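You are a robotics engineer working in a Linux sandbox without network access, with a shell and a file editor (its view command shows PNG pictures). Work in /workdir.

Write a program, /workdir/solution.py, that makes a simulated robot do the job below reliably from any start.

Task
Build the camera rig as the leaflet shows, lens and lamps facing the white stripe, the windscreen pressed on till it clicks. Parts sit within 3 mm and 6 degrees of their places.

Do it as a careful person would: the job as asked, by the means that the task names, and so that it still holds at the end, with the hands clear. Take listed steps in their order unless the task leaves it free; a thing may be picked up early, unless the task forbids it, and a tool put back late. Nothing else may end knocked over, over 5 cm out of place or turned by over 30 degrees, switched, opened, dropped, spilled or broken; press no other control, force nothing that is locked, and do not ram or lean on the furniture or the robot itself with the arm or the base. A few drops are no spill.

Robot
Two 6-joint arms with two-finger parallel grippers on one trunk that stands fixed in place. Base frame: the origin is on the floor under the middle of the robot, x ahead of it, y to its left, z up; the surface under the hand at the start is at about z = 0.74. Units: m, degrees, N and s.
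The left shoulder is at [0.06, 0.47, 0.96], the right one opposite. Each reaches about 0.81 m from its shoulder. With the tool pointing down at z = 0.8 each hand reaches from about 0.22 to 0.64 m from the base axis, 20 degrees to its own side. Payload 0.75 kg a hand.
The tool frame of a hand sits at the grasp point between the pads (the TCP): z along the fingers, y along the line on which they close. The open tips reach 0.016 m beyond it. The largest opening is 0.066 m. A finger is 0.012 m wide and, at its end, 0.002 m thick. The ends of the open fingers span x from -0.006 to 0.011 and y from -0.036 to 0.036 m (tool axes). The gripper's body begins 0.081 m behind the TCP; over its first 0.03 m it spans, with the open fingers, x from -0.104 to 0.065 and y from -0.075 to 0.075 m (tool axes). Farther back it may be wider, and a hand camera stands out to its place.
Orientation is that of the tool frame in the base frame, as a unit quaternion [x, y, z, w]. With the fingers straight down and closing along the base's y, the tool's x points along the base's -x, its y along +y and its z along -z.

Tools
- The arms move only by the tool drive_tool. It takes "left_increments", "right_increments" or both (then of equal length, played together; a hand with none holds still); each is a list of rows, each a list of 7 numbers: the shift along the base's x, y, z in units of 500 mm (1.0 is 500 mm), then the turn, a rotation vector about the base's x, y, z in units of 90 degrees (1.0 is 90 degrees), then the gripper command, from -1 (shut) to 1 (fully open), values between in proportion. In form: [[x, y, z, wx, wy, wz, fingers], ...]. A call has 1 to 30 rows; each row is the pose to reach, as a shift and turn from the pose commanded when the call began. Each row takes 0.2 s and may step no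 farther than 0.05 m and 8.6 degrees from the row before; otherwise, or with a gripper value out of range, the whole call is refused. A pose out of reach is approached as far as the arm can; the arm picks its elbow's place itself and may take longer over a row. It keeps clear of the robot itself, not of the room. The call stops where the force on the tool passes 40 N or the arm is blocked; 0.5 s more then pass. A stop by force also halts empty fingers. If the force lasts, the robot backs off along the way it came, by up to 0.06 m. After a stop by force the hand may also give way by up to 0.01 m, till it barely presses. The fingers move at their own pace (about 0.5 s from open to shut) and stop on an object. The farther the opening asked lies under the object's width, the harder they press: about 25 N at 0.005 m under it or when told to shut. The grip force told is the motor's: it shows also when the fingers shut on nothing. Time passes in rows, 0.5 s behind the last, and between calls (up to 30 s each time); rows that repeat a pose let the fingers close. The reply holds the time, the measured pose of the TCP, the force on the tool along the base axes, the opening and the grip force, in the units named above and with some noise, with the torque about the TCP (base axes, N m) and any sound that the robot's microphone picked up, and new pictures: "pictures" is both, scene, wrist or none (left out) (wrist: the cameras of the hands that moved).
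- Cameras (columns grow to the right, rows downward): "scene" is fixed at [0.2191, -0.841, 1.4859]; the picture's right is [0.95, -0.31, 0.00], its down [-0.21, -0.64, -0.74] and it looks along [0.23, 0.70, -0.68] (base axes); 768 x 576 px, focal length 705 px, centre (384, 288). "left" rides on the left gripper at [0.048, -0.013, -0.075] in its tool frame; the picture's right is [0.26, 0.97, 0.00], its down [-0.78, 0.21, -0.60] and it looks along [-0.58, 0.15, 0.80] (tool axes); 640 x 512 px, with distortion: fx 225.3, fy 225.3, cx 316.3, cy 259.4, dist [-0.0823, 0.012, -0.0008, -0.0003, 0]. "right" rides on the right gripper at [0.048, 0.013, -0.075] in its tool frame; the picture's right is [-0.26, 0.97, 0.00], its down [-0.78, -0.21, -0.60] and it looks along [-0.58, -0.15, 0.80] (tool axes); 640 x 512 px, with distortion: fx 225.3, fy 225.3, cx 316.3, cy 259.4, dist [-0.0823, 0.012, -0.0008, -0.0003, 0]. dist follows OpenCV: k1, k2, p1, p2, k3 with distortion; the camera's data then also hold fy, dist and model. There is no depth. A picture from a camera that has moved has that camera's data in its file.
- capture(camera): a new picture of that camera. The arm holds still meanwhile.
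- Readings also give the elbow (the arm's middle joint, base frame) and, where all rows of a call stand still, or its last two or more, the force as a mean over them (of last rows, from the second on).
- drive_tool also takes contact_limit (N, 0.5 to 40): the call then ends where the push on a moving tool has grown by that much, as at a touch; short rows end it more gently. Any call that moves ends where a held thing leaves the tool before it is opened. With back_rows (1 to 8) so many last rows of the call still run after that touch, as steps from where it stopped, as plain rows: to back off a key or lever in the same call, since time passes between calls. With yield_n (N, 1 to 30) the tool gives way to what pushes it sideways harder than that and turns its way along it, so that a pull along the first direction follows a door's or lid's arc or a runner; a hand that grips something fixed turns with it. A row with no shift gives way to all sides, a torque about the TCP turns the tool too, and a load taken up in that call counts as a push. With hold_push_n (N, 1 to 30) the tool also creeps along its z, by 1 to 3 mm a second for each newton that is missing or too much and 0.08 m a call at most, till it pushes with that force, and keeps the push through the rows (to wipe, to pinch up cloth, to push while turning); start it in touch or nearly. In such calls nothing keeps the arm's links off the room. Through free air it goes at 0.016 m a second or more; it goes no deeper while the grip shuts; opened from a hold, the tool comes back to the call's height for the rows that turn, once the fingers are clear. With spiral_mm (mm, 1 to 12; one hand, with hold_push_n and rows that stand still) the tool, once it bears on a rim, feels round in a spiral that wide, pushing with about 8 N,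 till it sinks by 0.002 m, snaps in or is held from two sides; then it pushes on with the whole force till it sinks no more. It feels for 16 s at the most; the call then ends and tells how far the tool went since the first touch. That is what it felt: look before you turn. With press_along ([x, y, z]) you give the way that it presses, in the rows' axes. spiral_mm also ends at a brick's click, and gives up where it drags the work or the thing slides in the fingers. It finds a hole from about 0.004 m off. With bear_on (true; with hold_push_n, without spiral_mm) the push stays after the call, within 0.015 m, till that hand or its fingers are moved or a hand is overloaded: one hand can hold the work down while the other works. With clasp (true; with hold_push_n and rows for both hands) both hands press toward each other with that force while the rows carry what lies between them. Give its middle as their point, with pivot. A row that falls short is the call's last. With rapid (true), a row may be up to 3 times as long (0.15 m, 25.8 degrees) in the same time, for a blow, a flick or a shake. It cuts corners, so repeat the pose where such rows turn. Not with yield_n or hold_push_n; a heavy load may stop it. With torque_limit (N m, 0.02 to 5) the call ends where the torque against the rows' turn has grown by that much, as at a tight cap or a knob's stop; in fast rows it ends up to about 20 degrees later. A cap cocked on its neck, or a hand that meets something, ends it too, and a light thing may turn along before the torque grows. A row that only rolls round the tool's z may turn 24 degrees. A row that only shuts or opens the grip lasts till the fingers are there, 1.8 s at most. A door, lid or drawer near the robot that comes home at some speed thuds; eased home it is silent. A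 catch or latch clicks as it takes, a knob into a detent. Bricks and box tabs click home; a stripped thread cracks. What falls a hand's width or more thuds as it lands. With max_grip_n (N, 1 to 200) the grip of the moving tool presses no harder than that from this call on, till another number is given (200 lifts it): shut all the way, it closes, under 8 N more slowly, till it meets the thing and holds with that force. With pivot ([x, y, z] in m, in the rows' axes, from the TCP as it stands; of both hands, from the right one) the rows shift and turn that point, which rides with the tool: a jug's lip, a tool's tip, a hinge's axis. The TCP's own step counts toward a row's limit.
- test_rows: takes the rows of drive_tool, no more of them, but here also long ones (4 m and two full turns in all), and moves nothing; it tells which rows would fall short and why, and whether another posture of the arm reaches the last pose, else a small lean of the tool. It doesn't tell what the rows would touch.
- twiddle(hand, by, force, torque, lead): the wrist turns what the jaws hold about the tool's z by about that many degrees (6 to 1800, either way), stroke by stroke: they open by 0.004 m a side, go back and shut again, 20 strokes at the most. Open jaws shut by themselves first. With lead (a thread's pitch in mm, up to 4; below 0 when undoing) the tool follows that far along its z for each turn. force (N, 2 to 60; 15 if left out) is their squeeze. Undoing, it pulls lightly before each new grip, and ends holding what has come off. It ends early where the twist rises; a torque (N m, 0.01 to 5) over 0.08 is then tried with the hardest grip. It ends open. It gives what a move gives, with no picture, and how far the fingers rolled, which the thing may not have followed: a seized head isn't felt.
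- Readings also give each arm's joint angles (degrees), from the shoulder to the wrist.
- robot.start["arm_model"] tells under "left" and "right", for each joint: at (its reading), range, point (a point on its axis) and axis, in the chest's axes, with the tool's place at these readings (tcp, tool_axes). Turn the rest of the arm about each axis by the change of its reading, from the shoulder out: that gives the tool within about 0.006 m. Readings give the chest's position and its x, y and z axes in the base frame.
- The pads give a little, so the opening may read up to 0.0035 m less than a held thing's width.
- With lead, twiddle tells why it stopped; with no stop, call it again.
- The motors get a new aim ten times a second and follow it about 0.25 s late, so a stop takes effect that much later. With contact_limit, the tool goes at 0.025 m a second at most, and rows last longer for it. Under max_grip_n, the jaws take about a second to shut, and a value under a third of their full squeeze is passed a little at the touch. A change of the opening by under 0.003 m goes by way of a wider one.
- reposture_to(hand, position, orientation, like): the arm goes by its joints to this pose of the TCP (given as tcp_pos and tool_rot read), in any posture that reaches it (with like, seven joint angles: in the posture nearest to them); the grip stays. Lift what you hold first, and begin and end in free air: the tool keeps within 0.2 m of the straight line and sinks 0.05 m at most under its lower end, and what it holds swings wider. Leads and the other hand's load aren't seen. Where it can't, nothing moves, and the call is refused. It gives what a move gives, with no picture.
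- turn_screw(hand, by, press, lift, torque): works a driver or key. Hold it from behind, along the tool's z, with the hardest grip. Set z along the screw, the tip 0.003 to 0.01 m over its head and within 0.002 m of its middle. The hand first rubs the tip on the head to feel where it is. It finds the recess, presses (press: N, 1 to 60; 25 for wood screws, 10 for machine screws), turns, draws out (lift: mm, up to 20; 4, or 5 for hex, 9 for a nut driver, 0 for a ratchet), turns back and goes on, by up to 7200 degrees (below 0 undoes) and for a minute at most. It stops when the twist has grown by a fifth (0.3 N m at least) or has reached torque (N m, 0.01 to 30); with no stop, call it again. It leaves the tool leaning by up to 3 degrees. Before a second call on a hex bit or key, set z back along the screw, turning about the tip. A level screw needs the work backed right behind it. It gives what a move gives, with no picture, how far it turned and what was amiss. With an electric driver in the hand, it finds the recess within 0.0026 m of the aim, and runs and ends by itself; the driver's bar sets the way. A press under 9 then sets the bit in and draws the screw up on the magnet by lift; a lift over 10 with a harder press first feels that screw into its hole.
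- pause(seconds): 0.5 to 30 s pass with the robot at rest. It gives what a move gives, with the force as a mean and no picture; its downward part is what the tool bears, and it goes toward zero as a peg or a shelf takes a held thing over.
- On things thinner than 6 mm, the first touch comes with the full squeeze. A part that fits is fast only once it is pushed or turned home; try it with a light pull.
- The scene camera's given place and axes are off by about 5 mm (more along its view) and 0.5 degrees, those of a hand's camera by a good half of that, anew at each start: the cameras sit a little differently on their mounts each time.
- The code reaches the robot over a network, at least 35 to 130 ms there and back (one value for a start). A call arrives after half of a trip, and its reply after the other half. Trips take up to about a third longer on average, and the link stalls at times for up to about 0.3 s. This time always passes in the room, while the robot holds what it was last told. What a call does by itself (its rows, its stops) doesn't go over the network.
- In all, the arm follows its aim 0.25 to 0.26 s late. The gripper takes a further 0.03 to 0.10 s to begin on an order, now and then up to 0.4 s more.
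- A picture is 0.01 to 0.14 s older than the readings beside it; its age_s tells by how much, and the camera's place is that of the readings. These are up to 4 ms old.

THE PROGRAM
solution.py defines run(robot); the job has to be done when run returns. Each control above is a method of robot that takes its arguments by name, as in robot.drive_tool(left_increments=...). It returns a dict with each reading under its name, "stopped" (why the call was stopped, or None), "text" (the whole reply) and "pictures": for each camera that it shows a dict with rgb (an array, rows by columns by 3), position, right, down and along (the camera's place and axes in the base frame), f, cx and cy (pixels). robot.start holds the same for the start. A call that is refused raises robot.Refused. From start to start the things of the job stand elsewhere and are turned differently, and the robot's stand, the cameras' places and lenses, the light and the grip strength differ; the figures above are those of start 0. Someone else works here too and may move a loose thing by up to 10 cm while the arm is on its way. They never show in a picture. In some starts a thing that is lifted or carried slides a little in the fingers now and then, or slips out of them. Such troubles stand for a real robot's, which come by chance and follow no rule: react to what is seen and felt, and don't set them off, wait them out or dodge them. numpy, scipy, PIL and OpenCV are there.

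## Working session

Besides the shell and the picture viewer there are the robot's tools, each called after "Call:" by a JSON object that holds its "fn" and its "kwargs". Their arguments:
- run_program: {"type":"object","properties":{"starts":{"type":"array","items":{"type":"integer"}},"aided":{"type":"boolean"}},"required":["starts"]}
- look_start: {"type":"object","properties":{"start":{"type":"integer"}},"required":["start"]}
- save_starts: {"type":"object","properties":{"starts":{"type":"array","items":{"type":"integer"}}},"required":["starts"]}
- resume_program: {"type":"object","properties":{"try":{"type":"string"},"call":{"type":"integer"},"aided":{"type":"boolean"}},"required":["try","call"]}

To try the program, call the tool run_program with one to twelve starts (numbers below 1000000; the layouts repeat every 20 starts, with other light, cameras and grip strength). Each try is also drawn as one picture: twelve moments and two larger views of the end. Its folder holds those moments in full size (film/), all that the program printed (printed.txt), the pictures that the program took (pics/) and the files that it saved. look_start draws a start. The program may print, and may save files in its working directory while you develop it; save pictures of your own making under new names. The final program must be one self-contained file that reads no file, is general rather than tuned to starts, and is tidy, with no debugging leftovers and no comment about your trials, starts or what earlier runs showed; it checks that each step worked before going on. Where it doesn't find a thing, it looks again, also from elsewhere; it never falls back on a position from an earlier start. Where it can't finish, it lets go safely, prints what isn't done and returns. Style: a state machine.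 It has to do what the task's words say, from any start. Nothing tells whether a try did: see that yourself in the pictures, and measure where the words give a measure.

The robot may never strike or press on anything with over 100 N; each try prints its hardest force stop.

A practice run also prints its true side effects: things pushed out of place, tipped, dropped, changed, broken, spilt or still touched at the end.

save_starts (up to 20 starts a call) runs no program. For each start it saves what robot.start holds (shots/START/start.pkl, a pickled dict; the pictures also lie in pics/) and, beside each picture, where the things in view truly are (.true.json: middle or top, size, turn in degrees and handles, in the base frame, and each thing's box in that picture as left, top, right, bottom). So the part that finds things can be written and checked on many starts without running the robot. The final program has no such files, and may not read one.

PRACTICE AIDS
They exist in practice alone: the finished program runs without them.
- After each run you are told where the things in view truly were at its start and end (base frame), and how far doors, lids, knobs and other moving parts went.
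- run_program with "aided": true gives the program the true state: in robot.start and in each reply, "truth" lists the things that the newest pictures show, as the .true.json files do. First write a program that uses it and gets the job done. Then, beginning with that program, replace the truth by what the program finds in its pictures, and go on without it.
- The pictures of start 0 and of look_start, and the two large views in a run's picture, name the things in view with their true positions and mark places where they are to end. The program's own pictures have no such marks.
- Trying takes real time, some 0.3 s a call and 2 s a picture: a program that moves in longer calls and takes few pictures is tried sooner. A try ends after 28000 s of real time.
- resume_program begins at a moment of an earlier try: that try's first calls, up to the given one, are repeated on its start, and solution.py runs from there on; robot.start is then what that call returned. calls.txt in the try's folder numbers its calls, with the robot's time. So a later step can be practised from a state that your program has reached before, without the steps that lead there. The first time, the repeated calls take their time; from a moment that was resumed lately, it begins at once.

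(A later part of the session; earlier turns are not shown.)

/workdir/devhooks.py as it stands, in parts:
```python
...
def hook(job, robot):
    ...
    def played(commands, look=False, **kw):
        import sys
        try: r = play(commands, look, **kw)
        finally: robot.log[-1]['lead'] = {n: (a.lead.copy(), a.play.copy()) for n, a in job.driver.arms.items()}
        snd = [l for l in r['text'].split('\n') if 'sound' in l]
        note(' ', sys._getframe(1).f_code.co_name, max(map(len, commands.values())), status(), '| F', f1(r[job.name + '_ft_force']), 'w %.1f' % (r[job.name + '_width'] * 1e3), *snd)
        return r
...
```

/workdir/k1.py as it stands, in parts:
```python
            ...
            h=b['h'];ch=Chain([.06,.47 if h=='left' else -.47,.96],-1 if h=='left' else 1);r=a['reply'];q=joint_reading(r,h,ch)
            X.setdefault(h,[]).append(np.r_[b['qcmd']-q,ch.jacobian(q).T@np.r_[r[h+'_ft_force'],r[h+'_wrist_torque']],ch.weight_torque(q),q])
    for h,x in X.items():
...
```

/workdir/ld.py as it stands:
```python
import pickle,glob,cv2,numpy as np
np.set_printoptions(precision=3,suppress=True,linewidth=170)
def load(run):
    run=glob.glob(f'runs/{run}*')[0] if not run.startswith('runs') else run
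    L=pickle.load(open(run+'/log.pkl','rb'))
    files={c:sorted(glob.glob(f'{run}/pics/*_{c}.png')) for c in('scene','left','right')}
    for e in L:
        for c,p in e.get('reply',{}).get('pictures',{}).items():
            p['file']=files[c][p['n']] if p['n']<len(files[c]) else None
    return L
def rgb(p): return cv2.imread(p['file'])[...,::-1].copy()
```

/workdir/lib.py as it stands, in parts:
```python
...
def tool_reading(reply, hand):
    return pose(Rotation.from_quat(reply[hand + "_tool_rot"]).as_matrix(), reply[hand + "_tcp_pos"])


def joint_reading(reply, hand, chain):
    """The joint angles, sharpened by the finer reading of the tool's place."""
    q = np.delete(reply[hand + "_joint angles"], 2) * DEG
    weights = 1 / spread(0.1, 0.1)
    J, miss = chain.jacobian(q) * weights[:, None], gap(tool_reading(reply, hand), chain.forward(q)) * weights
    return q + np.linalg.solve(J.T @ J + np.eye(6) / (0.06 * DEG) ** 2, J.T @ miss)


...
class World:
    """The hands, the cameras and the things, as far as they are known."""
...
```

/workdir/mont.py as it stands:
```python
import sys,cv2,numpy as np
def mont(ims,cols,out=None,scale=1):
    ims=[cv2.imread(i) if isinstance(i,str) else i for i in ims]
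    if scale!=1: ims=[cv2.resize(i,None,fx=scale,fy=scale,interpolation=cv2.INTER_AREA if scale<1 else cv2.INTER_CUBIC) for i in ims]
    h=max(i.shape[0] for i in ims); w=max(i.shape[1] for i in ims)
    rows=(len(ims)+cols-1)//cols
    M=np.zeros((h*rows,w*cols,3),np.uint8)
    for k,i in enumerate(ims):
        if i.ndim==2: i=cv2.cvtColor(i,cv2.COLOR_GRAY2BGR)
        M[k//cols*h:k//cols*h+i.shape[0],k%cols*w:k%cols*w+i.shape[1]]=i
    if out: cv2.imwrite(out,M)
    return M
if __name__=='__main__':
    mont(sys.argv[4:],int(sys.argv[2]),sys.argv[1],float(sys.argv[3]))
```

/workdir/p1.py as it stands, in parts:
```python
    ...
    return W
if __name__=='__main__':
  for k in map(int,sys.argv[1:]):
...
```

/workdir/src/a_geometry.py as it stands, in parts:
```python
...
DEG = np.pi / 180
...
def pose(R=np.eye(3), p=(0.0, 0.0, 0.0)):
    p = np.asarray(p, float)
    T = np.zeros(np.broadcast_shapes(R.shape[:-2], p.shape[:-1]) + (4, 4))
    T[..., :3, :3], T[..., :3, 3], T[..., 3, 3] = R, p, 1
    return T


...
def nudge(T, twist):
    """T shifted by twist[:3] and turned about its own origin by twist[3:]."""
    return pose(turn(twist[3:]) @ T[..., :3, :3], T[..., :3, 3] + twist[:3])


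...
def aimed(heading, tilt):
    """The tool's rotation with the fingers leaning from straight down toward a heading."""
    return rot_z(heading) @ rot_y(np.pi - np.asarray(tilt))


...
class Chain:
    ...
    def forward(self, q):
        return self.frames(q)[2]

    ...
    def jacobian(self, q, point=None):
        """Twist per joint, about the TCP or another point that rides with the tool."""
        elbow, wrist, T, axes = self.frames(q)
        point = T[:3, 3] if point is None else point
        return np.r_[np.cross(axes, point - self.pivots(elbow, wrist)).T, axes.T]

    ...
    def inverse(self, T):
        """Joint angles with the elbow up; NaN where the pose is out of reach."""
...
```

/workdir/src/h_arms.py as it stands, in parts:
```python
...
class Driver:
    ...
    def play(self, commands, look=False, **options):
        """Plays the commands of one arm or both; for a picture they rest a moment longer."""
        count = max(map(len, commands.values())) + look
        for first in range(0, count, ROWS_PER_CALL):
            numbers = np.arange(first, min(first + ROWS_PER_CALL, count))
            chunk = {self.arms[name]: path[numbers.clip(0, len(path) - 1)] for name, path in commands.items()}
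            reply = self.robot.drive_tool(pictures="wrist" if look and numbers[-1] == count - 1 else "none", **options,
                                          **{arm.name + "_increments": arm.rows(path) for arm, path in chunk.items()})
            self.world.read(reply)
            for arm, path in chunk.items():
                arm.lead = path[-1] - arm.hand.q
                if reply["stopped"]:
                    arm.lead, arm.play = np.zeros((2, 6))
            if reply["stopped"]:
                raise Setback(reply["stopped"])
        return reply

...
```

```bash
cd /workdir && cat runs/010_start43/trace.txt | cut -c1-150
```

```text
1 5   travel 10  | F 3.3 0.3 1.6 w 66.1
3 8   travel 8  | F -6.9 1.3 -0.6 w 66.1
4 11   travel 7  | F 5.2 -4.1 -0.2 w 66.1
5 13   travel 5  | F 4.5 -2.4 0.8 w 66.1
6 15   travel 4  | F -4.3 3.3 -0.4 w 66.1
6 15 survey -> CHOOSE
6 15 == riser camera right cost 15.5 stop lean 30>63 w 58
7 43   travel 11 tool -508.8 -550.5 -53.0 49.7 8.4 134.9 | F 2.6 0.5 1.1 w 66.1
8 48   travel 19 tool -3.6 7.5 -65.4 -1.2 -1.8 1.0 | F 2.5 2.4 -2.1 w 66.0
8 48     see r6 tool -5.4 8.6 -65.3 -1.2 -1.5 1.2 | bas75 cam59
9 50   slide 8 tool 0.4 1.3 -10.0 -0.7 0.1 0.1 | F 0.4 0.4 1.7 w 66.0
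9 50     see r7 tool 0.2 0.9 -9.8 -0.6 0.0 0.0 | bas63 cam70
10 52   creep 1 tool -0.4 -0.4 -0.5 0.2 -0.2 0.1 | F 0.5 0.7 2.3 w 66.0
10 52 approach -> GRASP
11 53   grip 2 tool 0.2 -0.2 1.0 0.4 0.0 0.2 | F 1.2 0.2 0.5 w 44.3
12 55   slide 6 inhand -0.2 0.2 -1.0 -0.4 -0.0 -0.2 | F -0.5 0.6 -8.1 w 43.2
12 55     see r8 inhand -0.3 0.2 -0.9 -0.4 -0.0 -0.2 | bas82 cam39
12 55 SETBACK grasp can't see how the part sits in the hand
13 56   push 1 inhand -0.3 0.2 -0.9 -0.4 -0.0 -0.2 | F 1.9 1.2 -3.6 w 43.2
14 58   slide 3 inhand -0.3 0.2 -0.9 -0.4 -0.0 -0.2 | F -0.2 -0.3 -7.8 w 43.2
14 58 recover -> CARRY
16 63   travel 22 inhand -0.3 0.2 -0.9 -0.4 -0.0 -0.2 | F 0.3 -0.5 -2.0 w 43.2
16 63     see r9 inhand 0.5 0.2 0.8 0.9 5.1 -0.8 | bas62 cam75
16 63 carry -> SET_DOWN
17 66   slide 6 inhand 0.5 0.2 0.8 0.9 5.1 -0.8 | F -4.1 -4.5 13.6 w 42.8
18 66   push 2 inhand 0.5 0.2 0.8 0.9 5.1 -0.8 | F -2.4 -3.9 15.8 w 42.1
19 68   push 1 inhand 0.5 0.2 0.8 0.9 5.1 -0.8 | F -3.2 -2.1 4.3 w 42.3
20 69   grip 2 tool -2.8 0.1 2.8 -0.7 -5.2 0.8 | F -2.2 -0.4 2.0 w 51.4
21 70   slide 4 tool 0.7 -1.2 -50.8 -0.9 -4.9 0.8 | F 0.0 0.1 -2.5 w 51.4
21 70     see r10 tool 0.6 -1.2 -50.7 -0.9 -4.9 0.8 | bas62 cam32
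21 70 set_down -> SEARCH
21 70 search -> CHOOSE
21 70 == riser riser right cost 1.2 seats lean 10>10 w 38
23 81   travel 21 tool 2.5 2.9 -53.6 -0.4 0.9 -0.6 | F 0.9 1.4 1.9 w 52.0
23 81     see r11 tool 2.3 3.6 -53.8 -0.3 0.8 -0.5 | bas11 cam1 ris64
24 83   slide 5 tool 0.5 2.1 -10.6 -0.0 -0.1 0.1 | F -2.6 -4.2 2.4 w 51.8
24 83     see r12 tool 0.4 2.1 -10.4 -0.0 -0.1 -0.0 | ris55 bas18 cam0
25 84   creep 1 tool 0.6 1.2 0.8 -0.2 0.1 -0.2 | F -2.4 -3.6 1.5 w 52.0
25 84 approach -> GRASP
26 86   grip 2 tool 0.3 0.7 1.1 -0.1 -0.0 -0.2 | F -2.9 -4.1 1.5 w 37.3
27 87   slide 5 inhand -0.3 -0.7 -1.1 0.1 0.0 0.2 | F 0.3 0.6 -5.1 w 37.3
27 87     see r13 inhand -0.8 -0.3 0.1 1.6 -0.5 0.3 | bas12 cam0 ris58
27 87 grasp -> CARRY
28 90   travel 5 miss 3.0 6.7 33.5 0.1 -0.6 -0.6 | F -0.2 -0.9 -0.5 w 37.3
28 90     see r14 miss 2.9 6.3 33.3 -0.2 -0.3 -0.7 | bas64 ris65
28 90 carry -> INSERT
29 91   slide 3 miss -1.9 -6.3 13.3 -0.1 -0.2 0.1 | F 0.3 1.3 0.3 w 37.3
29 91     see r15 miss -2.2 -6.2 13.5 0.0 0.1 0.2 | bas63 bat14 ris57
30 93   creep 1 miss 0.1 0.0 12.7 1.7 -0.5 0.4 | F 0.1 0.8 0.3 w 37.3
30 93     see r16 miss -0.2 0.0 12.8 1.6 -0.3 0.3 | bas64 bat29 ris57
31 94   creep 1 miss -0.7 0.1 11.5 1.6 -0.3 -0.0 | F 0.2 0.2 1.1 w 37.3
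32 94   creep 1 miss 0.3 -0.8 8.2 1.3 -0.6 -0.4 | F -2.6 -2.7 -0.8 w 37.3
33 95   creep 1 miss 0.1 -0.3 6.3 1.6 -0.4 -0.1 | F 1.3 1.2 -0.6 w 37.3
34 96   creep 2 miss 0.2 0.2 9.9 1.8 -0.2 -0.2 | F 5.6 5.4 -3.1 w 37.3
35 97   creep 2 miss -0.4 0.4 6.4 2.1 -0.1 -0.2 | F 0.5 0.5 0.1 w 37.3
36 99   push 4 miss 0.1 0.6 -0.9 2.5 0.1 -0.1 | F 9.9 10.3 18.0 w 37.3
36 99 insert -> PRESS_HOME
37 99   slide 1 miss 0.2 0.7 -1.0 2.6 0.1 -0.1 | F 10.3 10.5 18.5 w 37.3
38 100   push 1 miss -0.1 1.2 -1.6 2.8 0.5 -0.1 | F 5.7 7.4 26.8 w 37.2
38 100 press_home -> CHECK
39 102   push 4 miss -0.6 0.9 -1.6 3.1 0.6 -0.1 | F -2.1 -1.8 4.8 w 37.1
40 103   grip 2 seat -0.6 0.9 -1.6 3.1 0.6 -0.1 | F -0.5 0.0 0.9 w 46.4
41 104   slide 4 seat -0.6 0.9 -1.6 3.1 0.6 -0.1 | F 5.0 4.6 -2.2 w 46.4
41 104     see r17 seat -1.3 1.3 -1.3 3.0 2.2 -1.5 | bas61 ris64
41 104 check -> CHOOSE
41 104 == remote remote right cost 0.2 seats lean 10>10 w 28
42 108   travel 11 tool -1.4 2.9 -60.0 -0.3 -1.0 0.5 | F 0.4 -0.2 1.6 w 42.4
42 108     see r18 tool -1.0 1.7 -60.2 -0.3 -0.9 0.2 | bas56 rem46
43 110   slide 6 tool -2.2 2.2 -11.9 -0.0 0.1 -0.2 | F 1.1 0.1 1.1 w 42.4
43 110     see r19 tool -2.3 1.8 -12.1 0.1 0.1 -0.2 | rem29 bas73
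44 112   slide 4 tool -3.8 -0.2 -70.2 0.6 -0.2 -0.3 | F 0.0 1.2 -2.9 w 42.4
44 112     see r20 tool -4.0 0.1 -70.1 0.5 -0.2 -0.2 | rem44 bas59
44 112 approach -> SEARCH
44 112 search -> CHOOSE
44 112 == remote remote right cost 0.2 seats lean 10>10 w 28
45 115   travel 1 tool 0.3 0.3 -51.9 -0.3 0.0 0.2 | F -2.0 -0.7 0.8 w 42.4
45 115     see r21 tool 0.2 0.3 -52.1 -0.3 -0.0 0.2 | bas72 rem38
45 115 approach -> SEARCH
45 115 search -> CHOOSE
45 115 == remote remote right cost 0.2 seats lean 10>10 w 28
46 117   travel 1 tool -0.0 -0.5 -56.7 0.3 0.1 -0.3 | F 4.3 0.4 -2.2 w 42.4
46 117     see r22 tool -0.2 -0.6 -56.8 0.3 0.1 -0.3 | rem34
46 117 approach -> SEARCH
46 117 search -> CHOOSE
46 117 == remote remote right cost 0.2 seats lean 10>10 w 28
47 119   travel 1 tool 0.6 0.1 -52.4 -0.5 -0.0 0.1 | F -2.9 0.4 0.4 w 42.4
47 119     see r23 tool 0.7 -0.1 -52.3 -0.5 -0.0 0.2 | bas73 rem35
47 119 approach -> SEARCH
47 119 search -> CHOOSE
47 119 == remote remote right cost 0.2 seats lean 10>10 w 28
48 122   travel 1 tool -1.2 -1.2 -57.9 0.3 -0.2 0.1 | F 0.3 -0.2 -2.8 w 42.4
48 122     see r24 tool -1.2 -1.0 -57.7 0.1 -0.1 -1.7 | bas72 rem44
49 124   slide 5 tool 1.4 2.1 -10.4 -0.4 -0.1 -0.2 | F 0.8 -0.4 1.9 w 42.4
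49 124     see r25 tool 1.3 2.0 -10.4 -0.3 -0.1 -0.1 | rem38 bas81
50 126   slide 4 tool -0.4 0.5 -67.3 0.2 0.1 0.2 | F -0.3 -0.4 -3.1 w 42.4
50 126     see r26 tool -0.5 0.7 -67.2 0.2 0.0 0.5 | rem43 bas69
50 126 approach -> SEARCH
50 126 search -> CHOOSE
50 126 == remote remote right cost 0.2 seats lean 10>10 w 28
51 128   travel 1 tool 1.6 2.5 -52.1 -0.6 0.1 -0.2 | F 0.8 -0.1 1.7 w 42.4
51 128     see r27 tool 1.7 2.4 -51.8 -0.5 0.0 -0.3 | bas75 rem43
52 130   slide 6 tool 1.2 0.1 -12.8 0.3 -0.1 0.2 | F 0.2 0.1 1.7 w 42.4
52 130     see r28 tool 1.1 -0.2 -12.7 0.4 -0.2 0.1 | rem37 bas78
53 132   slide 4 tool -0.6 -3.2 -70.0 0.7 0.1 0.1 | F -0.2 -0.2 -3.1 w 42.4
53 132     see r29 tool -0.5 -2.9 -70.0 0.6 0.0 -0.3 | rem50 bas69
53 132 approach -> SEARCH
53 132 search -> CHOOSE
53 132 == remote remote right cost 0.2 seats lean 10>10 w 28
54 134   travel 1 tool 0.1 2.6 -53.2 -0.6 0.1 0.1 | F 0.8 -0.2 1.6 w 42.4
54 134     see r30 tool 0.0 2.4 -53.0 -0.3 0.0 0.8 | bas73 rem44
55 137   slide 6 tool 1.3 0.6 -12.2 0.1 -0.1 0.1 | F 0.9 -0.1 1.7 w 42.4
55 137     see r31 tool 1.2 0.2 -12.3 0.2 -0.1 0.1 | rem36 bas80
56 139   slide 4 tool 0.6 -3.3 -69.7 0.6 -0.3 -0.1 | F -0.3 0.3 -3.9 w 42.4
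56 139     see r32 tool 0.5 -2.8 -69.6 0.6 -0.4 -0.2 | rem50 bas68
56 139 approach -> SEARCH
56 139 search -> CHOOSE
56 139 == remote remote right cost 0.2 seats lean 10>10 w 28
57 141   travel 1 tool 0.0 3.3 -52.9 -0.6 0.2 0.3 | F 0.8 0.7 1.8 w 42.4
57 141     see r33 tool 0.1 2.9 -52.7 -0.5 0.1 0.6 | bas76 rem45
58 143   slide 6 tool 1.7 -0.4 -12.1 0.3 -0.0 -0.2 | F 0.5 -0.3 1.9 w 42.4
58 143     see r34 tool 1.7 -0.4 -11.9 0.3 -0.0 -0.2 | rem30 bas82
59 145   slide 4 tool 0.3 -1.2 -69.7 0.7 -0.3 -0.4 | F -0.4 0.4 -2.8 w 42.4
59 145     see r35 tool 0.3 -0.9 -69.6 0.8 -0.3 -0.3 | rem46 bas72
59 145 approach -> SEARCH
59 145 search -> CHOOSE
59 145 == remote remote right cost 0.2 seats lean 10>10 w 28
60 147   travel 1 tool 1.5 3.1 -51.5 -0.8 0.2 -0.2 | F 0.9 -0.1 1.6 w 42.4
60 147     see r36 tool 1.5 2.8 -51.4 -0.7 0.1 -0.2 | bas73 rem45
61 150   slide 6 tool -0.5 -0.1 -12.1 0.1 0.2 0.2 | F 0.2 -0.2 0.6 w 42.4
61 150     see r37 tool -0.5 -0.2 -12.1 0.1 0.2 0.2 | rem39 bas82
62 152   slide 4 tool -2.1 -3.3 -70.3 0.5 -0.1 0.6 | F -0.1 -0.2 -2.0 w 42.4
62 152     see r38 tool -2.1 -3.1 -70.0 0.5 -0.1 0.4 | rem51 bas67
62 152 approach -> SEARCH
62 152 search -> CHOOSE
62 152 == remote remote right cost 0.2 seats lean 10>10 w 28
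63 154   travel 1 tool 1.2 1.6 -52.1 -0.3 0.1 -0.4 | F 1.2 0.0 1.6 w 42.4
63 154     see r39 tool 1.5 1.8 -52.1 -0.4 -0.0 -0.5 | bas74 rem41
64 156   slide 6 tool -0.5 0.6 -12.1 0.0 0.1 -0.1 | F 0.8 0.7 1.5 w 42.4
64 156     see r40 tool -0.4 0.8 -12.0 0.0 0.1 -0.1 | rem36 bas83
65 158   slide 4 tool -0.6 -1.8 -70.6 0.3 -0.2 0.4 | F -0.6 0.4 -2.4 w 42.4
65 158     see r41 tool -0.9 -1.8 -70.4 0.5 -0.2 0.4 | rem50 bas70
65 158 approach -> SEARCH
65 158 search -> CHOOSE
65 158 == remote remote right cost 0.2 seats lean 10>10 w 28
66 160   travel 1 tool 1.0 2.1 -52.5 -0.6 -0.0 -0.4 | F 0.6 0.8 2.0 w 42.4
66 160     see r42 tool 1.1 2.0 -52.8 -0.7 -0.0 -0.4 | bas72 rem37
66 160 approach -> SEARCH
66 160 search -> CHOOSE
66 160 == remote remote right cost 0.2 seats lean 10>10 w 28
67 163   travel 1 tool -1.0 -2.0 -58.0 1.0 -0.2 -0.1 | F 1.3 -0.2 -2.1 w 42.4
67 163     see r43 tool -1.0 -1.6 -57.7 0.8 -0.2 -1.3 | bas72 rem43
68 165   slide 5 tool 0.2 3.3 -7.6 -0.9 0.3 0.1 | F -0.3 0.1 2.3 w 42.4
68 165     see r44 tool 0.1 3.0 -7.5 -0.9 0.3 0.1 | rem36 bas80
69 167   slide 4 tool 0.2 -0.1 -65.1 -0.1 0.2 0.2 | F -0.1 0.1 -3.1 w 42.4
69 167     see r45 tool 0.4 -0.0 -65.2 -0.1 0.1 0.2 | rem43 bas71
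69 167 approach -> SEARCH
69 167 search -> CHOOSE
69 167 == remote remote right cost 0.2 seats lean 10>10 w 28
70 169   travel 1 tool -0.4 2.4 -51.9 -0.4 -0.1 0.2 | F -0.2 -0.5 2.5 w 42.4
70 169     see r46 tool -0.5 2.2 -51.8 -0.2 -0.1 0.4 | bas75 rem46
71 172   slide 6 tool 2.2 -0.4 -12.7 -0.2 0.3 -0.3 | F 1.2 -0.7 1.6 w 42.4
71 172     see r47 tool 2.0 -0.4 -12.5 -0.2 0.2 -0.3 | rem32 bas82
72 174   slide 4 tool -0.6 -3.3 -69.5 0.2 0.0 0.0 | F 0.4 0.5 -3.7 w 42.4
72 174     see r48 tool -0.5 -3.1 -69.6 0.2 0.0 -0.0 | rem50 bas68
72 174 approach -> SEARCH
72 174 search -> CHOOSE
72 174 == remote remote right cost 0.2 seats lean 10>10 w 28
73 176   travel 1 tool 0.7 2.1 -53.0 -0.1 0.2 -0.3 | F 0.5 0.3 1.6 w 42.4
73 176     see r49 tool 0.7 2.2 -52.8 0.0 0.1 0.3 | bas74 rem45
74 178   slide 6 tool 1.0 1.2 -12.5 -0.1 -0.3 -0.0 | F 1.9 -0.3 1.1 w 42.4
74 178     see r50 tool 1.1 1.0 -12.4 -0.1 -0.3 -0.1 | rem38 bas79
75 180   slide 4 tool 0.4 -1.2 -70.5 0.3 -0.3 0.0 | F -0.3 0.5 -3.3 w 42.4
75 180     see r51 tool 0.2 -1.0 -70.5 0.3 -0.4 0.0 | rem48 bas68
75 180 approach -> SEARCH
75 180 search -> CHOOSE
75 180 == remote remote right cost 0.2 seats lean 10>10 w 28
76 182   travel 1 tool 1.3 2.2 -51.4 -0.4 0.0 0.1 | F 1.3 0.1 1.8 w 42.4
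76 182     see r52 tool 1.3 2.2 -51.2 -0.4 -0.0 0.2 | bas76 rem45
77 185   slide 6 tool -0.1 0.4 -12.8 0.1 0.1 -0.4 | F 0.3 -0.3 2.0 w 42.4
77 185     see r53 tool -0.1 0.2 -12.7 0.1 0.1 -0.3 | rem39 bas80
78 187   slide 4 tool -0.0 -1.8 -70.1 0.5 -0.1 0.2 | F -0.3 -0.2 -3.3 w 42.4
78 187     see r54 tool -0.2 -1.4 -70.0 0.5 -0.1 0.1 | rem48 bas66
78 187 approach -> SEARCH
78 187 search -> CHOOSE
78 187 == remote remote right cost 0.2 seats lean 10>10 w 28
79 189   travel 1 tool 0.8 3.3 -51.4 -0.4 0.2 -0.0 | F 0.5 0.3 1.8 w 42.4
79 189     see r55 tool 1.1 2.9 -51.5 -0.4 0.2 -0.0 | bas76 rem45
80 191   slide 6 tool 0.1 -1.2 -13.0 -0.2 0.0 0.0 | F 1.7 -0.5 1.6 w 42.4
80 191     see r56 tool -0.0 -1.3 -12.9 -0.1 -0.0 -0.0 | rem39 bas77
81 193   slide 4 tool -1.7 -3.6 -69.9 0.6 -0.1 -0.2 | F 0.6 0.5 -3.2 w 42.4
81 193     see r57 tool -1.9 -3.2 -69.9 0.5 -0.1 -0.1 | rem48 bas68
81 193 approach -> SEARCH
81 193 search -> CHOOSE
81 193 == remote remote right cost 0.2 seats lean 10>10 w 28
82 196   travel 1 tool 0.6 1.0 -53.4 -0.5 0.2 -0.2 | F 0.0 -0.4 2.5 w 42.4
82 196     see r58 tool 0.9 1.1 -53.1 -0.4 0.2 0.2 | bas74 rem40
83 198   slide 4 tool -0.8 1.5 -12.0 -0.2 0.1 0.1 | F 0.1 0.2 1.9 w 42.4
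83 198     see r59 tool -1.0 1.3 -11.8 -0.1 0.1 0.1 | rem35 bas82
84 200   slide 4 tool -0.2 -2.1 -69.1 0.5 -0.2 0.5 | F 0.8 -1.1 -3.6 w 42.4
84 200     see r60 tool -0.3 -2.1 -68.9 0.5 -0.2 0.5 | rem47 bas70
84 200 approach -> SEARCH
84 200 search -> CHOOSE
84 200 == remote remote right cost 0.2 seats lean 10>10 w 28
85 202   travel 1 tool 0.2 0.6 -51.5 -0.2 0.2 -0.3 | F 0.1 -1.8 1.7 w 42.4
85 202     see r61 tool 0.3 0.9 -51.5 -0.3 0.1 -0.2 | bas73 rem43
86 204   slide 4 tool 0.2 2.9 -12.8 -0.1 -0.2 -0.2 | F 0.6 -1.0 1.7 w 42.4
86 204     see r62 tool 0.1 2.8 -12.7 -0.1 -0.2 -0.2 | rem34 bas81
87 206   slide 4 tool -0.5 -1.8 -70.2 0.4 0.1 0.2 | F 0.3 0.4 -3.1 w 42.4
87 206     see r63 tool -0.4 -1.7 -70.0 0.4 0.1 0.1 | rem48 bas74
87 206 approach -> SEARCH
87 206 search -> CHOOSE
87 206 == remote remote right cost 0.2 seats lean 10>10 w 28
88 208   travel 1 tool 1.1 1.2 -53.6 -0.5 -0.2 0.1 | F 0.3 0.1 2.3 w 42.4
88 208     see r64 tool 1.1 1.2 -53.5 -0.5 -0.3 0.0 | bas74 rem43
89 210   slide 4 tool 0.6 1.9 -11.5 -0.2 0.2 0.1 | F 0.4 -0.2 2.1 w 42.4
89 210     see r65 tool 0.6 1.7 -11.4 -0.1 0.1 0.0 | rem39 bas82
90 212   slide 4 tool -1.5 -0.4 -69.6 0.8 -0.1 -0.2 | F -0.4 0.0 -3.0 w 42.4
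90 212     see r66 tool -1.5 -0.4 -69.4 0.8 -0.2 -0.2 | rem48 bas68
90 212 approach -> SEARCH
90 212 search -> CHOOSE
90 212 == remote remote right cost 0.2 seats lean 10>10 w 28
91 214   travel 1 tool 2.4 1.9 -52.9 -0.6 0.2 0.2 | F -0.3 -0.4 0.9 w 42.4
91 214     see r67 tool 2.7 2.0 -52.8 -0.9 0.2 -1.0 | bas74 rem42
92 215   slide 4 tool -0.8 0.7 -11.9 -0.1 -0.1 -0.1 | F -0.1 -0.6 2.1 w 42.4
92 215     see r68 tool -0.8 0.8 -11.8 -0.1 -0.1 -0.1 | rem37 bas83
93 217   slide 4 tool -0.5 -0.5 -69.0 0.4 -0.1 -0.2 | F 1.4 0.0 -3.1 w 42.4
93 217     see r69 tool -0.8 -0.7 -69.0 0.4 -0.1 -0.1 | rem47 bas67
93 217 approach -> SEARCH
93 217 search -> CHOOSE
93 217 == remote remote right cost 0.2 seats lean 10>10 w 28
94 220   travel 1 tool 1.8 2.2 -51.7 -0.3 0.1 0.2 | F 1.5 -0.3 1.9 w 42.4
94 220     see r70 tool 1.8 2.3 -51.6 -0.2 0.1 0.6 | bas76 rem44
95 222   slide 6 tool -2.2 -0.4 -13.1 -0.0 -0.0 -0.2 | F 0.8 0.6 1.2 w 42.4
95 222     see r71 tool -2.3 -0.1 -12.6 0.1 -0.1 -0.5 | rem41 bas81
96 223   creep 1 tool 0.5 0.4 0.2 -0.3 0.2 0.1 | F -0.6 0.0 2.3 w 42.4
96 223 approach -> GRASP
97 224   grip 2 tool -0.3 0.3 0.8 -0.2 -0.0 0.2 | F 0.9 -1.1 4.2 w 26.8
98 226   slide 5 inhand 0.3 -0.5 -0.8 0.2 0.0 -0.2 | F 0.2 -0.2 -3.9 w 26.8
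98 226     see r72 inhand 0.1 0.8 -1.4 -0.6 -0.0 0.5 | rem45
98 226 grasp -> CARRY
99 230   travel 14 miss 8.4 5.5 31.4 -0.0 -3.2 -0.3 | F 1.2 1.2 1.3 w 26.8
99 230     see r73 miss 8.8 5.1 31.1 -0.9 -2.6 -0.0 | bas62 pol35 rem56
99 230 carry -> INSERT
100 232   slide 2 miss 1.1 -2.1 20.2 -0.5 -0.0 0.0 | F 0.9 0.9 0.4 w 26.8
100 232     see r74 miss 1.2 -2.5 19.7 -1.3 0.1 0.2 | bas56 pol38 rem55
101 234   creep 1 miss -0.8 -0.0 16.5 0.5 0.2 -0.0 | F 0.1 -0.1 2.4 w 26.8
101 234     see r75 miss -0.9 0.2 16.4 0.2 0.4 0.0 | bas58 pol37 rem57
102 235   creep 1 miss -0.9 0.3 15.4 0.3 0.4 0.0 | F 0.5 0.3 1.3 w 26.8
103 235   creep 1 miss 0.9 -0.7 12.4 0.1 -0.1 0.0 | F 0.0 -1.4 1.3 w 26.8
104 236   creep 1 miss 0.7 -0.7 11.9 0.1 -0.1 0.0 | F -3.9 -1.8 1.4 w 26.8
105 237   creep 1 miss 0.2 -0.4 11.6 0.2 -0.0 0.0 | F -1.8 -1.0 2.4 w 26.8
106 238   creep 1 miss -0.7 -0.9 7.5 0.2 -0.0 0.1 | F -0.7 -0.6 1.5 w 26.8
106 238 insert -> PRESS_HOME
107 239   slide 2 miss -1.2 -0.6 0.2 0.1 -0.0 0.2 | F -1.0 -1.3 2.2 w 26.8
108 240   push 3 miss 0.6 -0.4 -1.2 0.1 -1.7 -0.0 | F 1.2 1.7 20.9 w 26.9
108 240 press_home -> CHECK
109 241   push 3 miss 0.5 -0.7 0.8 0.1 -3.7 0.2 | F -4.3 -2.2 -0.1 w 26.9
110 242   grip 2 seat 0.5 -0.7 0.8 0.1 -3.7 0.2 | F -1.9 -0.5 0.9 w 35.9
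111 244   slide 4 seat 0.5 -0.7 0.8 0.1 -3.7 0.2 | F 1.3 0.2 -2.9 w 35.9
111 244     see r76 seat 0.0 -0.0 0.1 0.4 -0.4 0.6 | bas60 rem52
111 244 check -> CHOOSE
111 244 SETBACK choose no way to take the part
112 246   slide 3  | F 0.2 -0.6 -2.5 w 35.9
112 246 recover -> CHOOSE
112 246 SETBACK choose no way to take the part
113 248   slide 3  | F 0.7 1.4 -1.9 w 35.9
113 248 recover -> CHOOSE
113 248 SETBACK choose no way to take the part
114 249   slide 3  | F 0.3 -0.1 -2.4 w 35.9
114 249 recover -> CHOOSE
114 249 SETBACK choose no way to take the part
115 251   slide 4  | F -3.2 -5.4 -2.4 w 35.9
115 251 recover -> CHOOSE
115 251 SETBACK choose no way to take the part
116 253   slide 4  | F -3.0 -4.7 -2.7 w 35.9
116 253 recover -> CHOOSE
116 253 SETBACK choose no way to take the part
116 253 SETBACK recover out of reach
116 253 SETBACK recover out of reach
116 253 SETBACK recover out of reach
116 253 recover -> FINISH
117 256   travel 12  | F 2.8 -0.3 1.2 w 35.9
117 256 finish -> DONE
```

View /workdir/runs/010_start43/film.png

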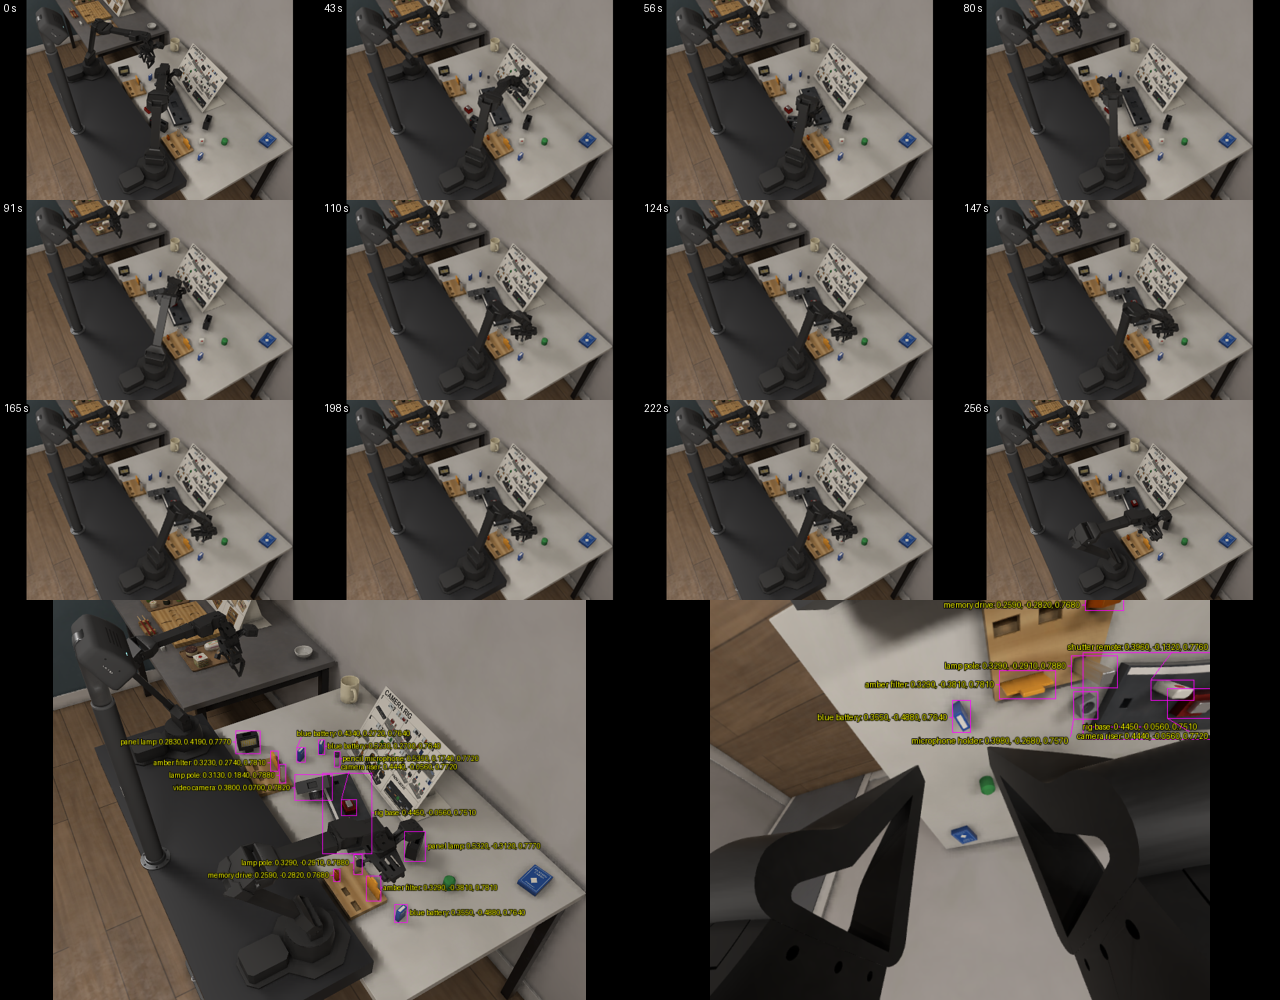

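```bash
cd /workdir && export OMP_NUM_THREADS=1 OPENBLAS_NUM_THREADS=1
cat > j1.py <<'EOF'
from tv import *
import sys
def joints(run,h):
    L=load(run);W=World(L[0]['reply']|{'pictures':{c:dict(p) for c,p in L[0]['reply']['pictures'].items()}});ch=W.hands[h].chain
    q=joint_reading(L[0]['reply'],h,ch);T=pose(aimed(0,0),ch.forward(q)[:3,3]);out=[]
    for i,e in enumerate(L):
        r=e.get('reply')
        if r is None or h+'_tcp_pos' not in r: continue
        rows=e['kw'].get(h+'_increments');path=[T]
        if rows: path+=[nudge(T,np.array(x[:6])*np.repeat([.5,np.pi/2],3)) for x in rows];T=path[-1]
        elif i: continue
        q=joint_reading(r,h,ch);w=np.r_[r[h+'_ft_force'],r[h+'_wrist_torque']]
        out.append(dict(i=i,q=q,T=T,path=np.array(path),tau=-ch.jacobian(q).T@w,w=w,width=r[h+'_width'],stopped=r['stopped']))
    return ch,out
if __name__=='__main__':
    from scipy.optimize import least_squares
    ch,D=joints(sys.argv[1],sys.argv[2]);q=np.array([d['q'] for d in D]);T=np.array([d['T'] for d in D]);tau=np.array([d['tau'] for d in D])
    def lead(x): return ch.inverse(nudge(T,x[:6]))-q
    def res(x): return ((lead(x)*x[6:12]+x[12:]-tau)/[.15,.15,.12,.04,.06,.03]).ravel()
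    s=least_squares(res,np.r_[np.zeros(6),200,200,200,30,30,10,np.zeros(6)],loss='soft_l1',x_scale=np.r_[[1e-3]*6,[50]*6,[.1]*6])
    print('anchor',s.x[:6]*U,'K',s.x[6:12],'off',s.x[12:],'res',(res(s.x).reshape(-1,6)*[.15,.15,.12,.04,.06,.03]).std(0))
    l=lead(s.x)/DEG
    for k in range(1,min(len(D),44)): print(D[k]['i'],len(D[k]['path'])-1,'dq',' '.join('%5.2f'%v for v in ((q[k]-q[k-1])/DEG).clip(-9,9)),'| lead',' '.join('%5.2f'%v for v in l[k]))
EOF
python j1.py 010 right
```

```text
anchor [ 1.702 -2.713  3.963 -0.896 -0.563  0.081] K [13.766 62.917 78.672 10.386  2.284  0.712] off [-0.006  0.564 -0.199  0.235  0.086 -0.012] res [0.242 2.064 1.416 0.182 0.712 0.032]
1 11 dq -9.00 -9.00  9.00  2.68 -2.21 -9.00 | lead -0.20 -0.37  0.52 -0.88 -1.63 -0.08
3 9 dq  9.00  9.00 -9.00  9.00  9.00  9.00 | lead  0.05 -0.51 -0.30 -0.63 -0.15  0.62
4 8 dq  9.00 -9.00  9.00 -9.00 -9.00 -9.00 | lead -0.16 -1.77  0.41 -1.24 -0.45  0.15
5 6 dq -8.76 -9.00  9.00 -9.00 -9.00 -8.39 | lead -0.05 -1.65  0.91 -1.64 -1.06  0.62
6 5 dq  2.04  9.00 -9.00 -9.00 -8.59  9.00 | lead -0.14 -0.76  0.53 -1.85 -1.02  1.11
8 20 dq -3.59 -3.81  9.00  9.00  9.00 -9.00 | lead -0.07 -1.49  0.45 -0.82 -0.88  0.73
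9 9 dq  4.29  6.72  1.11  3.89 -9.00 -3.40 | lead  0.15 -0.17  0.73 -0.36 -1.55  0.37
10 1 dq  0.61  1.02  0.52  2.01 -1.83 -1.42 | lead  0.25 -0.10  0.68 -0.73 -1.59  0.59
11 2 dq  0.11  0.08  0.25  0.19 -0.58 -0.08 | lead  0.13 -0.18  0.43 -0.92 -1.01  0.67
12 7 dq  0.18 -6.97 -0.05 -4.00  5.53  5.61 | lead -0.04 -1.82 -0.41 -0.76 -0.51  0.80
13 1 dq -0.04 -0.01 -0.03 -0.22 -0.24  0.08 | lead  0.19 -0.62  0.12 -0.92 -0.84  0.96
14 3 dq  0.01 -3.03 -0.42 -1.79  3.31  2.90 | lead  0.17 -1.96 -0.48 -0.92 -0.48  1.00
15 20 dq -3.15  6.43 -7.27  9.00  9.00  9.00 | lead -0.45 -0.42 -0.78 -0.30  0.26  0.33
16 3 dq -0.26  6.01  0.06  2.63 -1.84  1.87 | lead -0.43 -0.47 -0.08 -0.53 -0.08 -0.05
17 6 dq  1.00 -0.63  3.61  3.21 -7.57 -4.48 | lead -0.56  0.42 -0.41 -1.09 -1.05 -0.17
18 2 dq -0.07  0.62 -0.65 -1.09  0.95  1.29 | lead  0.01  0.48 -0.27 -2.11 -1.10  0.81
19 1 dq  0.18  0.53 -1.16 -0.92  0.82  1.28 | lead -0.24 -0.40 -0.43 -1.19 -0.19  0.59
20 2 dq -0.02 -0.04  0.03 -0.20 -0.05  0.04 | lead -0.22 -0.36 -0.46 -0.99 -0.13  0.55
21 5 dq -6.60 -2.18 -2.93 -5.53  6.45  2.37 | lead -0.28 -1.51 -0.94 -1.16  0.13  0.77
22 20 dq  9.00  0.98 -9.00 -9.00 -9.00 -9.00 | lead  0.07  0.03  0.39 -1.23 -0.39  0.85
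23 2 dq  0.13  2.50  1.99  0.20 -3.86 -0.32 | lead -0.20 -0.11  0.83 -1.11 -1.05  0.74
24 6 dq  0.38  5.33 -0.47  1.18 -5.79 -0.38 | lead  0.10 -0.03 -0.42 -1.46 -0.58  0.95
25 1 dq  0.04  1.67 -0.76  0.11 -0.71 -0.32 | lead  0.06 -0.06 -0.52 -1.58 -0.62  1.22
26 2 dq -0.01  0.08 -0.07 -0.00 -0.10  0.01 | lead  0.07 -0.14 -0.45 -1.58 -0.52  1.20
27 6 dq -0.03 -4.76 -0.72 -0.87  5.30  1.12 | lead  0.12 -1.84 -0.77 -1.71  0.34  1.33
28 6 dq -9.00  9.00 -9.00 -1.41  9.00  8.28 | lead  0.57 -0.65  0.49 -1.61 -1.07  1.32
29 4 dq  1.32  0.99  2.17  0.21 -3.41  0.09 | lead  0.31 -0.82  0.86 -1.24 -0.97  0.55
30 2 dq  0.04  0.00  0.09 -1.94 -0.55  0.50 | lead  0.28 -0.71  0.78 -1.43 -0.97  1.23
31 1 dq -0.01  0.15 -0.01  0.11 -0.25  0.31 | lead  0.30 -0.57  0.79 -1.56 -0.89  1.46
32 1 dq  0.03  0.31  0.03 -0.02  0.02  0.39 | lead  0.26 -0.72  0.77 -1.54 -0.91  1.14
33 1 dq -0.01  0.06  0.30 -0.06 -0.62 -0.27 | lead  0.26 -0.79  0.48 -1.54 -0.48  0.85
34 2 dq  0.00 -0.56  0.37 -0.12 -0.11  0.09 | lead  0.26 -2.30  0.22 -1.42 -0.33  0.72
35 2 dq  0.09  0.25  0.26 -0.19 -0.77  0.10 | lead  0.23 -0.22  0.07 -1.24 -0.27  0.67
36 4 dq  0.04  0.34  0.88 -0.17 -1.61 -0.10 | lead  0.19  1.58  2.03 -2.13  0.65  1.22
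37 1 dq  0.00 -0.04  0.11 -0.03 -0.11  0.00 | lead  0.19  1.63  1.92 -2.10  0.75  1.22
38 1 dq -0.02 -0.17  0.51  0.01 -0.77 -0.12 | lead  0.24  2.08  2.41 -2.30 -0.17  1.29
39 4 dq  0.09 -0.14  0.30 -0.11 -0.42  0.10 | lead  0.13 -0.81  0.38 -1.58 -0.96  1.01
40 2 dq  0.00  0.00 -0.00 -0.03 -0.02  0.00 | lead  0.13 -0.81  0.38 -1.55 -0.93  1.01
41 5 dq -0.31 -6.02  1.46 -0.49  4.58  0.00 | lead -0.14 -2.13  0.63 -1.31 -0.11  1.01
42 12 dq -9.00 -9.00  9.00  9.00 -9.00 -9.00 | lead  0.32  0.14  0.26 -1.33 -1.54  1.25
43 7 dq  1.89  7.44  0.31  0.55 -7.71 -0.19 | lead  0.18  0.16  0.36 -1.39 -1.64  1.07
44 5 dq -1.37 -8.64 -1.16 -2.33  9.00  1.70 | lead -0.15 -1.03 -0.37 -1.49 -1.22  1.11
45 2 dq -0.43  3.11 -0.15  1.11 -1.31 -4.89 | lead -0.19  0.04 -0.24 -1.19 -1.43  0.72
```

```bash
cd /workdir && export OMP_NUM_THREADS=1 OPENBLAS_NUM_THREADS=1 && cat > j2.py <<'EOF'
from j1 import *
ch,D=joints(sys.argv[1],sys.argv[2]);q=np.array([d['q'] for d in D]);T=np.array([d['T'] for d in D]);tau=np.array([d['tau'] for d in D])
l=(ch.inverse(T)-q)/DEG
for k in range(1,len(D)):
    if D[k]['i'] in (1,3,4,5,6,8,9,10,12,13,14,27,28,29,30,31,32,33,34,35,36,37,38,39,41,42,43,44,99,100,101,102,103,104,105,106,107,108,109): print('%3d'%D[k]['i'],'dq',' '.join('%5.2f'%v for v in ((q[k]-q[k-1])/DEG).clip(-9,9)),'|',' '.join('%5.2f'%v for v in l[k]),'|',' '.join('%5.2f'%v for v in tau[k]))
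EOF
python j2.py 010 right
```

```text
  1 dq -9.00 -9.00  9.00  2.68 -2.21 -9.00 | -0.27 -0.31  1.17 -0.09 -1.64 -0.07 |  0.19 -0.02  0.85  0.10  0.41 -0.04
  3 dq  9.00  9.00 -9.00  9.00  9.00  9.00 |  0.04 -0.34  0.45  0.30 -0.69  0.35 | -0.78 -0.68 -1.72  0.00 -1.02 -0.00
  4 dq  9.00 -9.00  9.00 -9.00 -9.00 -9.00 | -0.21 -1.61  0.96 -0.22 -1.29 -0.13 | -0.01 -0.04  1.52 -0.19  1.12  0.01
  5 dq -8.76 -9.00  9.00 -9.00 -9.00 -8.39 | -0.08 -1.41  1.38 -0.42 -1.78  0.28 | -0.09  0.17  1.45 -0.06  0.79 -0.03
  6 dq  2.04  9.00 -9.00 -9.00 -8.59  9.00 | -0.10 -0.55  0.81 -0.80 -1.57  1.10 |  0.04  0.02 -1.14 -0.15 -0.82 -0.03
  8 dq -3.59 -3.81  9.00  9.00  9.00 -9.00 | -0.06 -0.69  0.64  0.59 -1.24 -0.54 |  0.09 -0.15  1.06 -0.17  0.85  0.01
  9 dq  4.29  6.72  1.11  3.89 -9.00 -3.40 |  0.15  0.75  0.70  1.28 -1.74 -1.21 | -0.05  0.55  0.34 -0.12 -0.19  0.00
 10 dq  0.61  1.02  0.52  2.01 -1.83 -1.42 |  0.25  0.83  0.62  0.98 -1.74 -1.05 | -0.08  0.84  0.56 -0.18 -0.17  0.01
 12 dq  0.18 -6.97 -0.05 -4.00  5.53  5.61 | -0.04 -1.01 -0.25  0.85 -0.89 -0.66 | -0.21 -2.61 -1.22  0.51  0.72 -0.00
 13 dq -0.04 -0.01 -0.03 -0.22 -0.24  0.08 |  0.18  0.21  0.24  0.68 -1.19 -0.53 |  0.27 -0.95  0.24  0.10  0.63 -0.04
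 14 dq  0.01 -3.03 -0.42 -1.79  3.31  2.90 |  0.17 -1.21 -0.24  0.61 -0.95 -0.37 |  0.08 -2.52 -1.36  0.65  0.69 -0.01
 27 dq -0.03 -4.76 -0.72 -0.87  5.30  1.12 |  0.08 -1.45 -0.49 -0.45 -0.79  0.61 |  0.04 -2.38 -1.09  0.07  0.14 -0.02
 28 dq -9.00  9.00 -9.00 -1.41  9.00  8.28 |  0.53 -0.32  0.75 -0.43 -1.83  0.87 |  0.27 -0.48 -0.46  0.03 -0.24 -0.02
 29 dq  1.32  0.99  2.17  0.21 -3.41  0.09 |  0.27 -0.44  1.04 -0.02 -1.71  0.02 | -0.35  0.27  0.36 -0.18  0.14 -0.03
 30 dq  0.04  0.00  0.09 -1.94 -0.55  0.50 |  0.23 -0.34  0.95 -0.22 -1.71  0.72 | -0.32  0.15  0.17 -0.14 -0.00  0.03
 31 dq -0.01  0.15 -0.01  0.11 -0.25  0.31 |  0.25 -0.19  0.96 -0.35 -1.62  0.95 | -0.04  0.55  0.30  0.03 -0.04  0.03
 32 dq  0.03  0.31  0.03 -0.02  0.02  0.39 |  0.22 -0.34  0.93 -0.33 -1.64  0.63 | -0.01 -0.95 -1.29  0.08 -0.63  0.01
 33 dq -0.01  0.06  0.30 -0.06 -0.62 -0.27 |  0.22 -0.41  0.64 -0.32 -1.21  0.33 |  0.08 -0.16  0.26  0.05  0.22 -0.02
 34 dq  0.00 -0.56  0.37 -0.12 -0.11  0.09 |  0.22 -1.95  0.45 -0.20 -1.10  0.24 |  0.20 -0.56  1.44 -0.04  1.38 -0.02
 35 dq  0.09  0.25  0.26 -0.19 -0.77  0.10 |  0.18  0.17  0.22 -0.01 -1.00  0.14 |  0.00  0.05  0.13 -0.02  0.01 -0.00
 36 dq  0.04  0.34  0.88 -0.17 -1.61 -0.10 |  0.14  2.01  2.06 -0.89 -0.02  0.61 |  0.07 12.45  9.75 -0.56  3.03 -0.05
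 37 dq  0.00 -0.04  0.11 -0.03 -0.11  0.00 |  0.14  2.07  1.96 -0.87  0.08  0.61 |  0.08 12.77 10.01 -0.55  3.09  0.02
 38 dq -0.02 -0.17  0.51  0.01 -0.77 -0.12 |  0.19  2.53  2.42 -1.04 -0.83  0.64 | -0.50 16.53 10.76 -0.86  2.27 -0.07
 39 dq  0.09 -0.14  0.30 -0.11 -0.42  0.10 |  0.09 -0.41  0.50 -0.31 -1.68  0.45 | -0.14  2.02  0.33 -0.10 -0.62 -0.04
 41 dq -0.31 -6.02  1.46 -0.49  4.58  0.00 | -0.18 -1.83  0.94 -0.12 -0.92  0.58 |  0.22 -0.24  1.51  0.01  1.40  0.02
 42 dq -9.00 -9.00  9.00  9.00 -9.00 -9.00 |  0.26  0.75  0.45  0.07 -1.66  0.28 |  0.06  0.54  0.46 -0.01  0.01  0.01
 43 dq  1.89  7.44  0.31  0.55 -7.71 -0.19 |  0.12  0.84  0.41  0.29 -1.70 -0.23 |  0.03  0.46  0.58 -0.04  0.11 -0.01
 44 dq -1.37 -8.64 -1.16 -2.33  9.00  1.70 | -0.20 -0.49 -0.13 -0.14 -1.37  0.26 | -0.41 -0.91 -0.56 -0.11  0.07  0.00
 99 dq  9.00  9.00 -9.00 -9.00  9.00  9.00 | -0.23  0.16  0.59 -0.04 -1.21  0.50 |  0.00  0.70  0.79  0.02  0.19 -0.01
100 dq  0.52 -0.04  2.47  0.99 -4.79  0.71 |  0.22  0.18  0.34 -0.25 -1.17  1.03 | -0.03  0.22  0.42  0.06  0.11  0.04
101 dq  0.46  0.35  0.28 -1.70 -1.17  1.81 |  0.01  0.36  0.07 -0.09 -0.76  0.42 |  0.09  1.03  0.51  0.05 -0.09 -0.00
102 dq -0.03  0.08  0.10  0.00 -0.24 -0.00 |  0.04  0.54 -0.03 -0.13 -0.52  0.42 |  0.07  0.59  0.43  0.06  0.00  0.01
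103 dq  0.02  0.33  0.04  0.00  0.15  0.01 |  0.02  0.53 -0.07 -0.13 -0.67  0.41 |  0.44  0.53  0.02  0.20 -0.15  0.03
104 dq  0.01  0.10 -0.07  0.01  0.01  0.00 |  0.01  0.43  0.00 -0.30 -0.94  0.49 | -0.70  0.21 -0.95 -0.33 -0.58  0.00
105 dq  0.02  0.07 -0.05 -0.10 -0.11  0.10 | -0.01  0.36  0.05 -0.38 -1.12  0.57 | -0.21  0.68 -0.26 -0.12 -0.52 -0.02
106 dq  0.11  0.52 -0.04 -0.11 -0.47  0.18 | -0.12  0.39  0.09 -0.44 -1.18  0.61 |  0.01  0.46 -0.06 -0.04 -0.28 -0.02
107 dq -0.03  0.91 -0.01 -0.12 -0.88  0.09 | -0.10  0.41  0.30 -0.53 -1.39  0.87 |  0.14  0.59 -0.24 -0.03 -0.49 -0.00
108 dq  0.25  0.94 -1.44 -0.57  2.15  0.43 | -0.32  2.70  1.01  0.36  0.09 -0.17 | -0.23 10.79  6.48  0.44  0.96 -0.05
109 dq  0.49  0.96 -2.19 -0.57  3.05 -0.08 | -0.55  0.15 -0.16 -0.42 -0.89  0.23 | -0.67 -0.64 -1.52 -0.51 -0.69 -0.03
```

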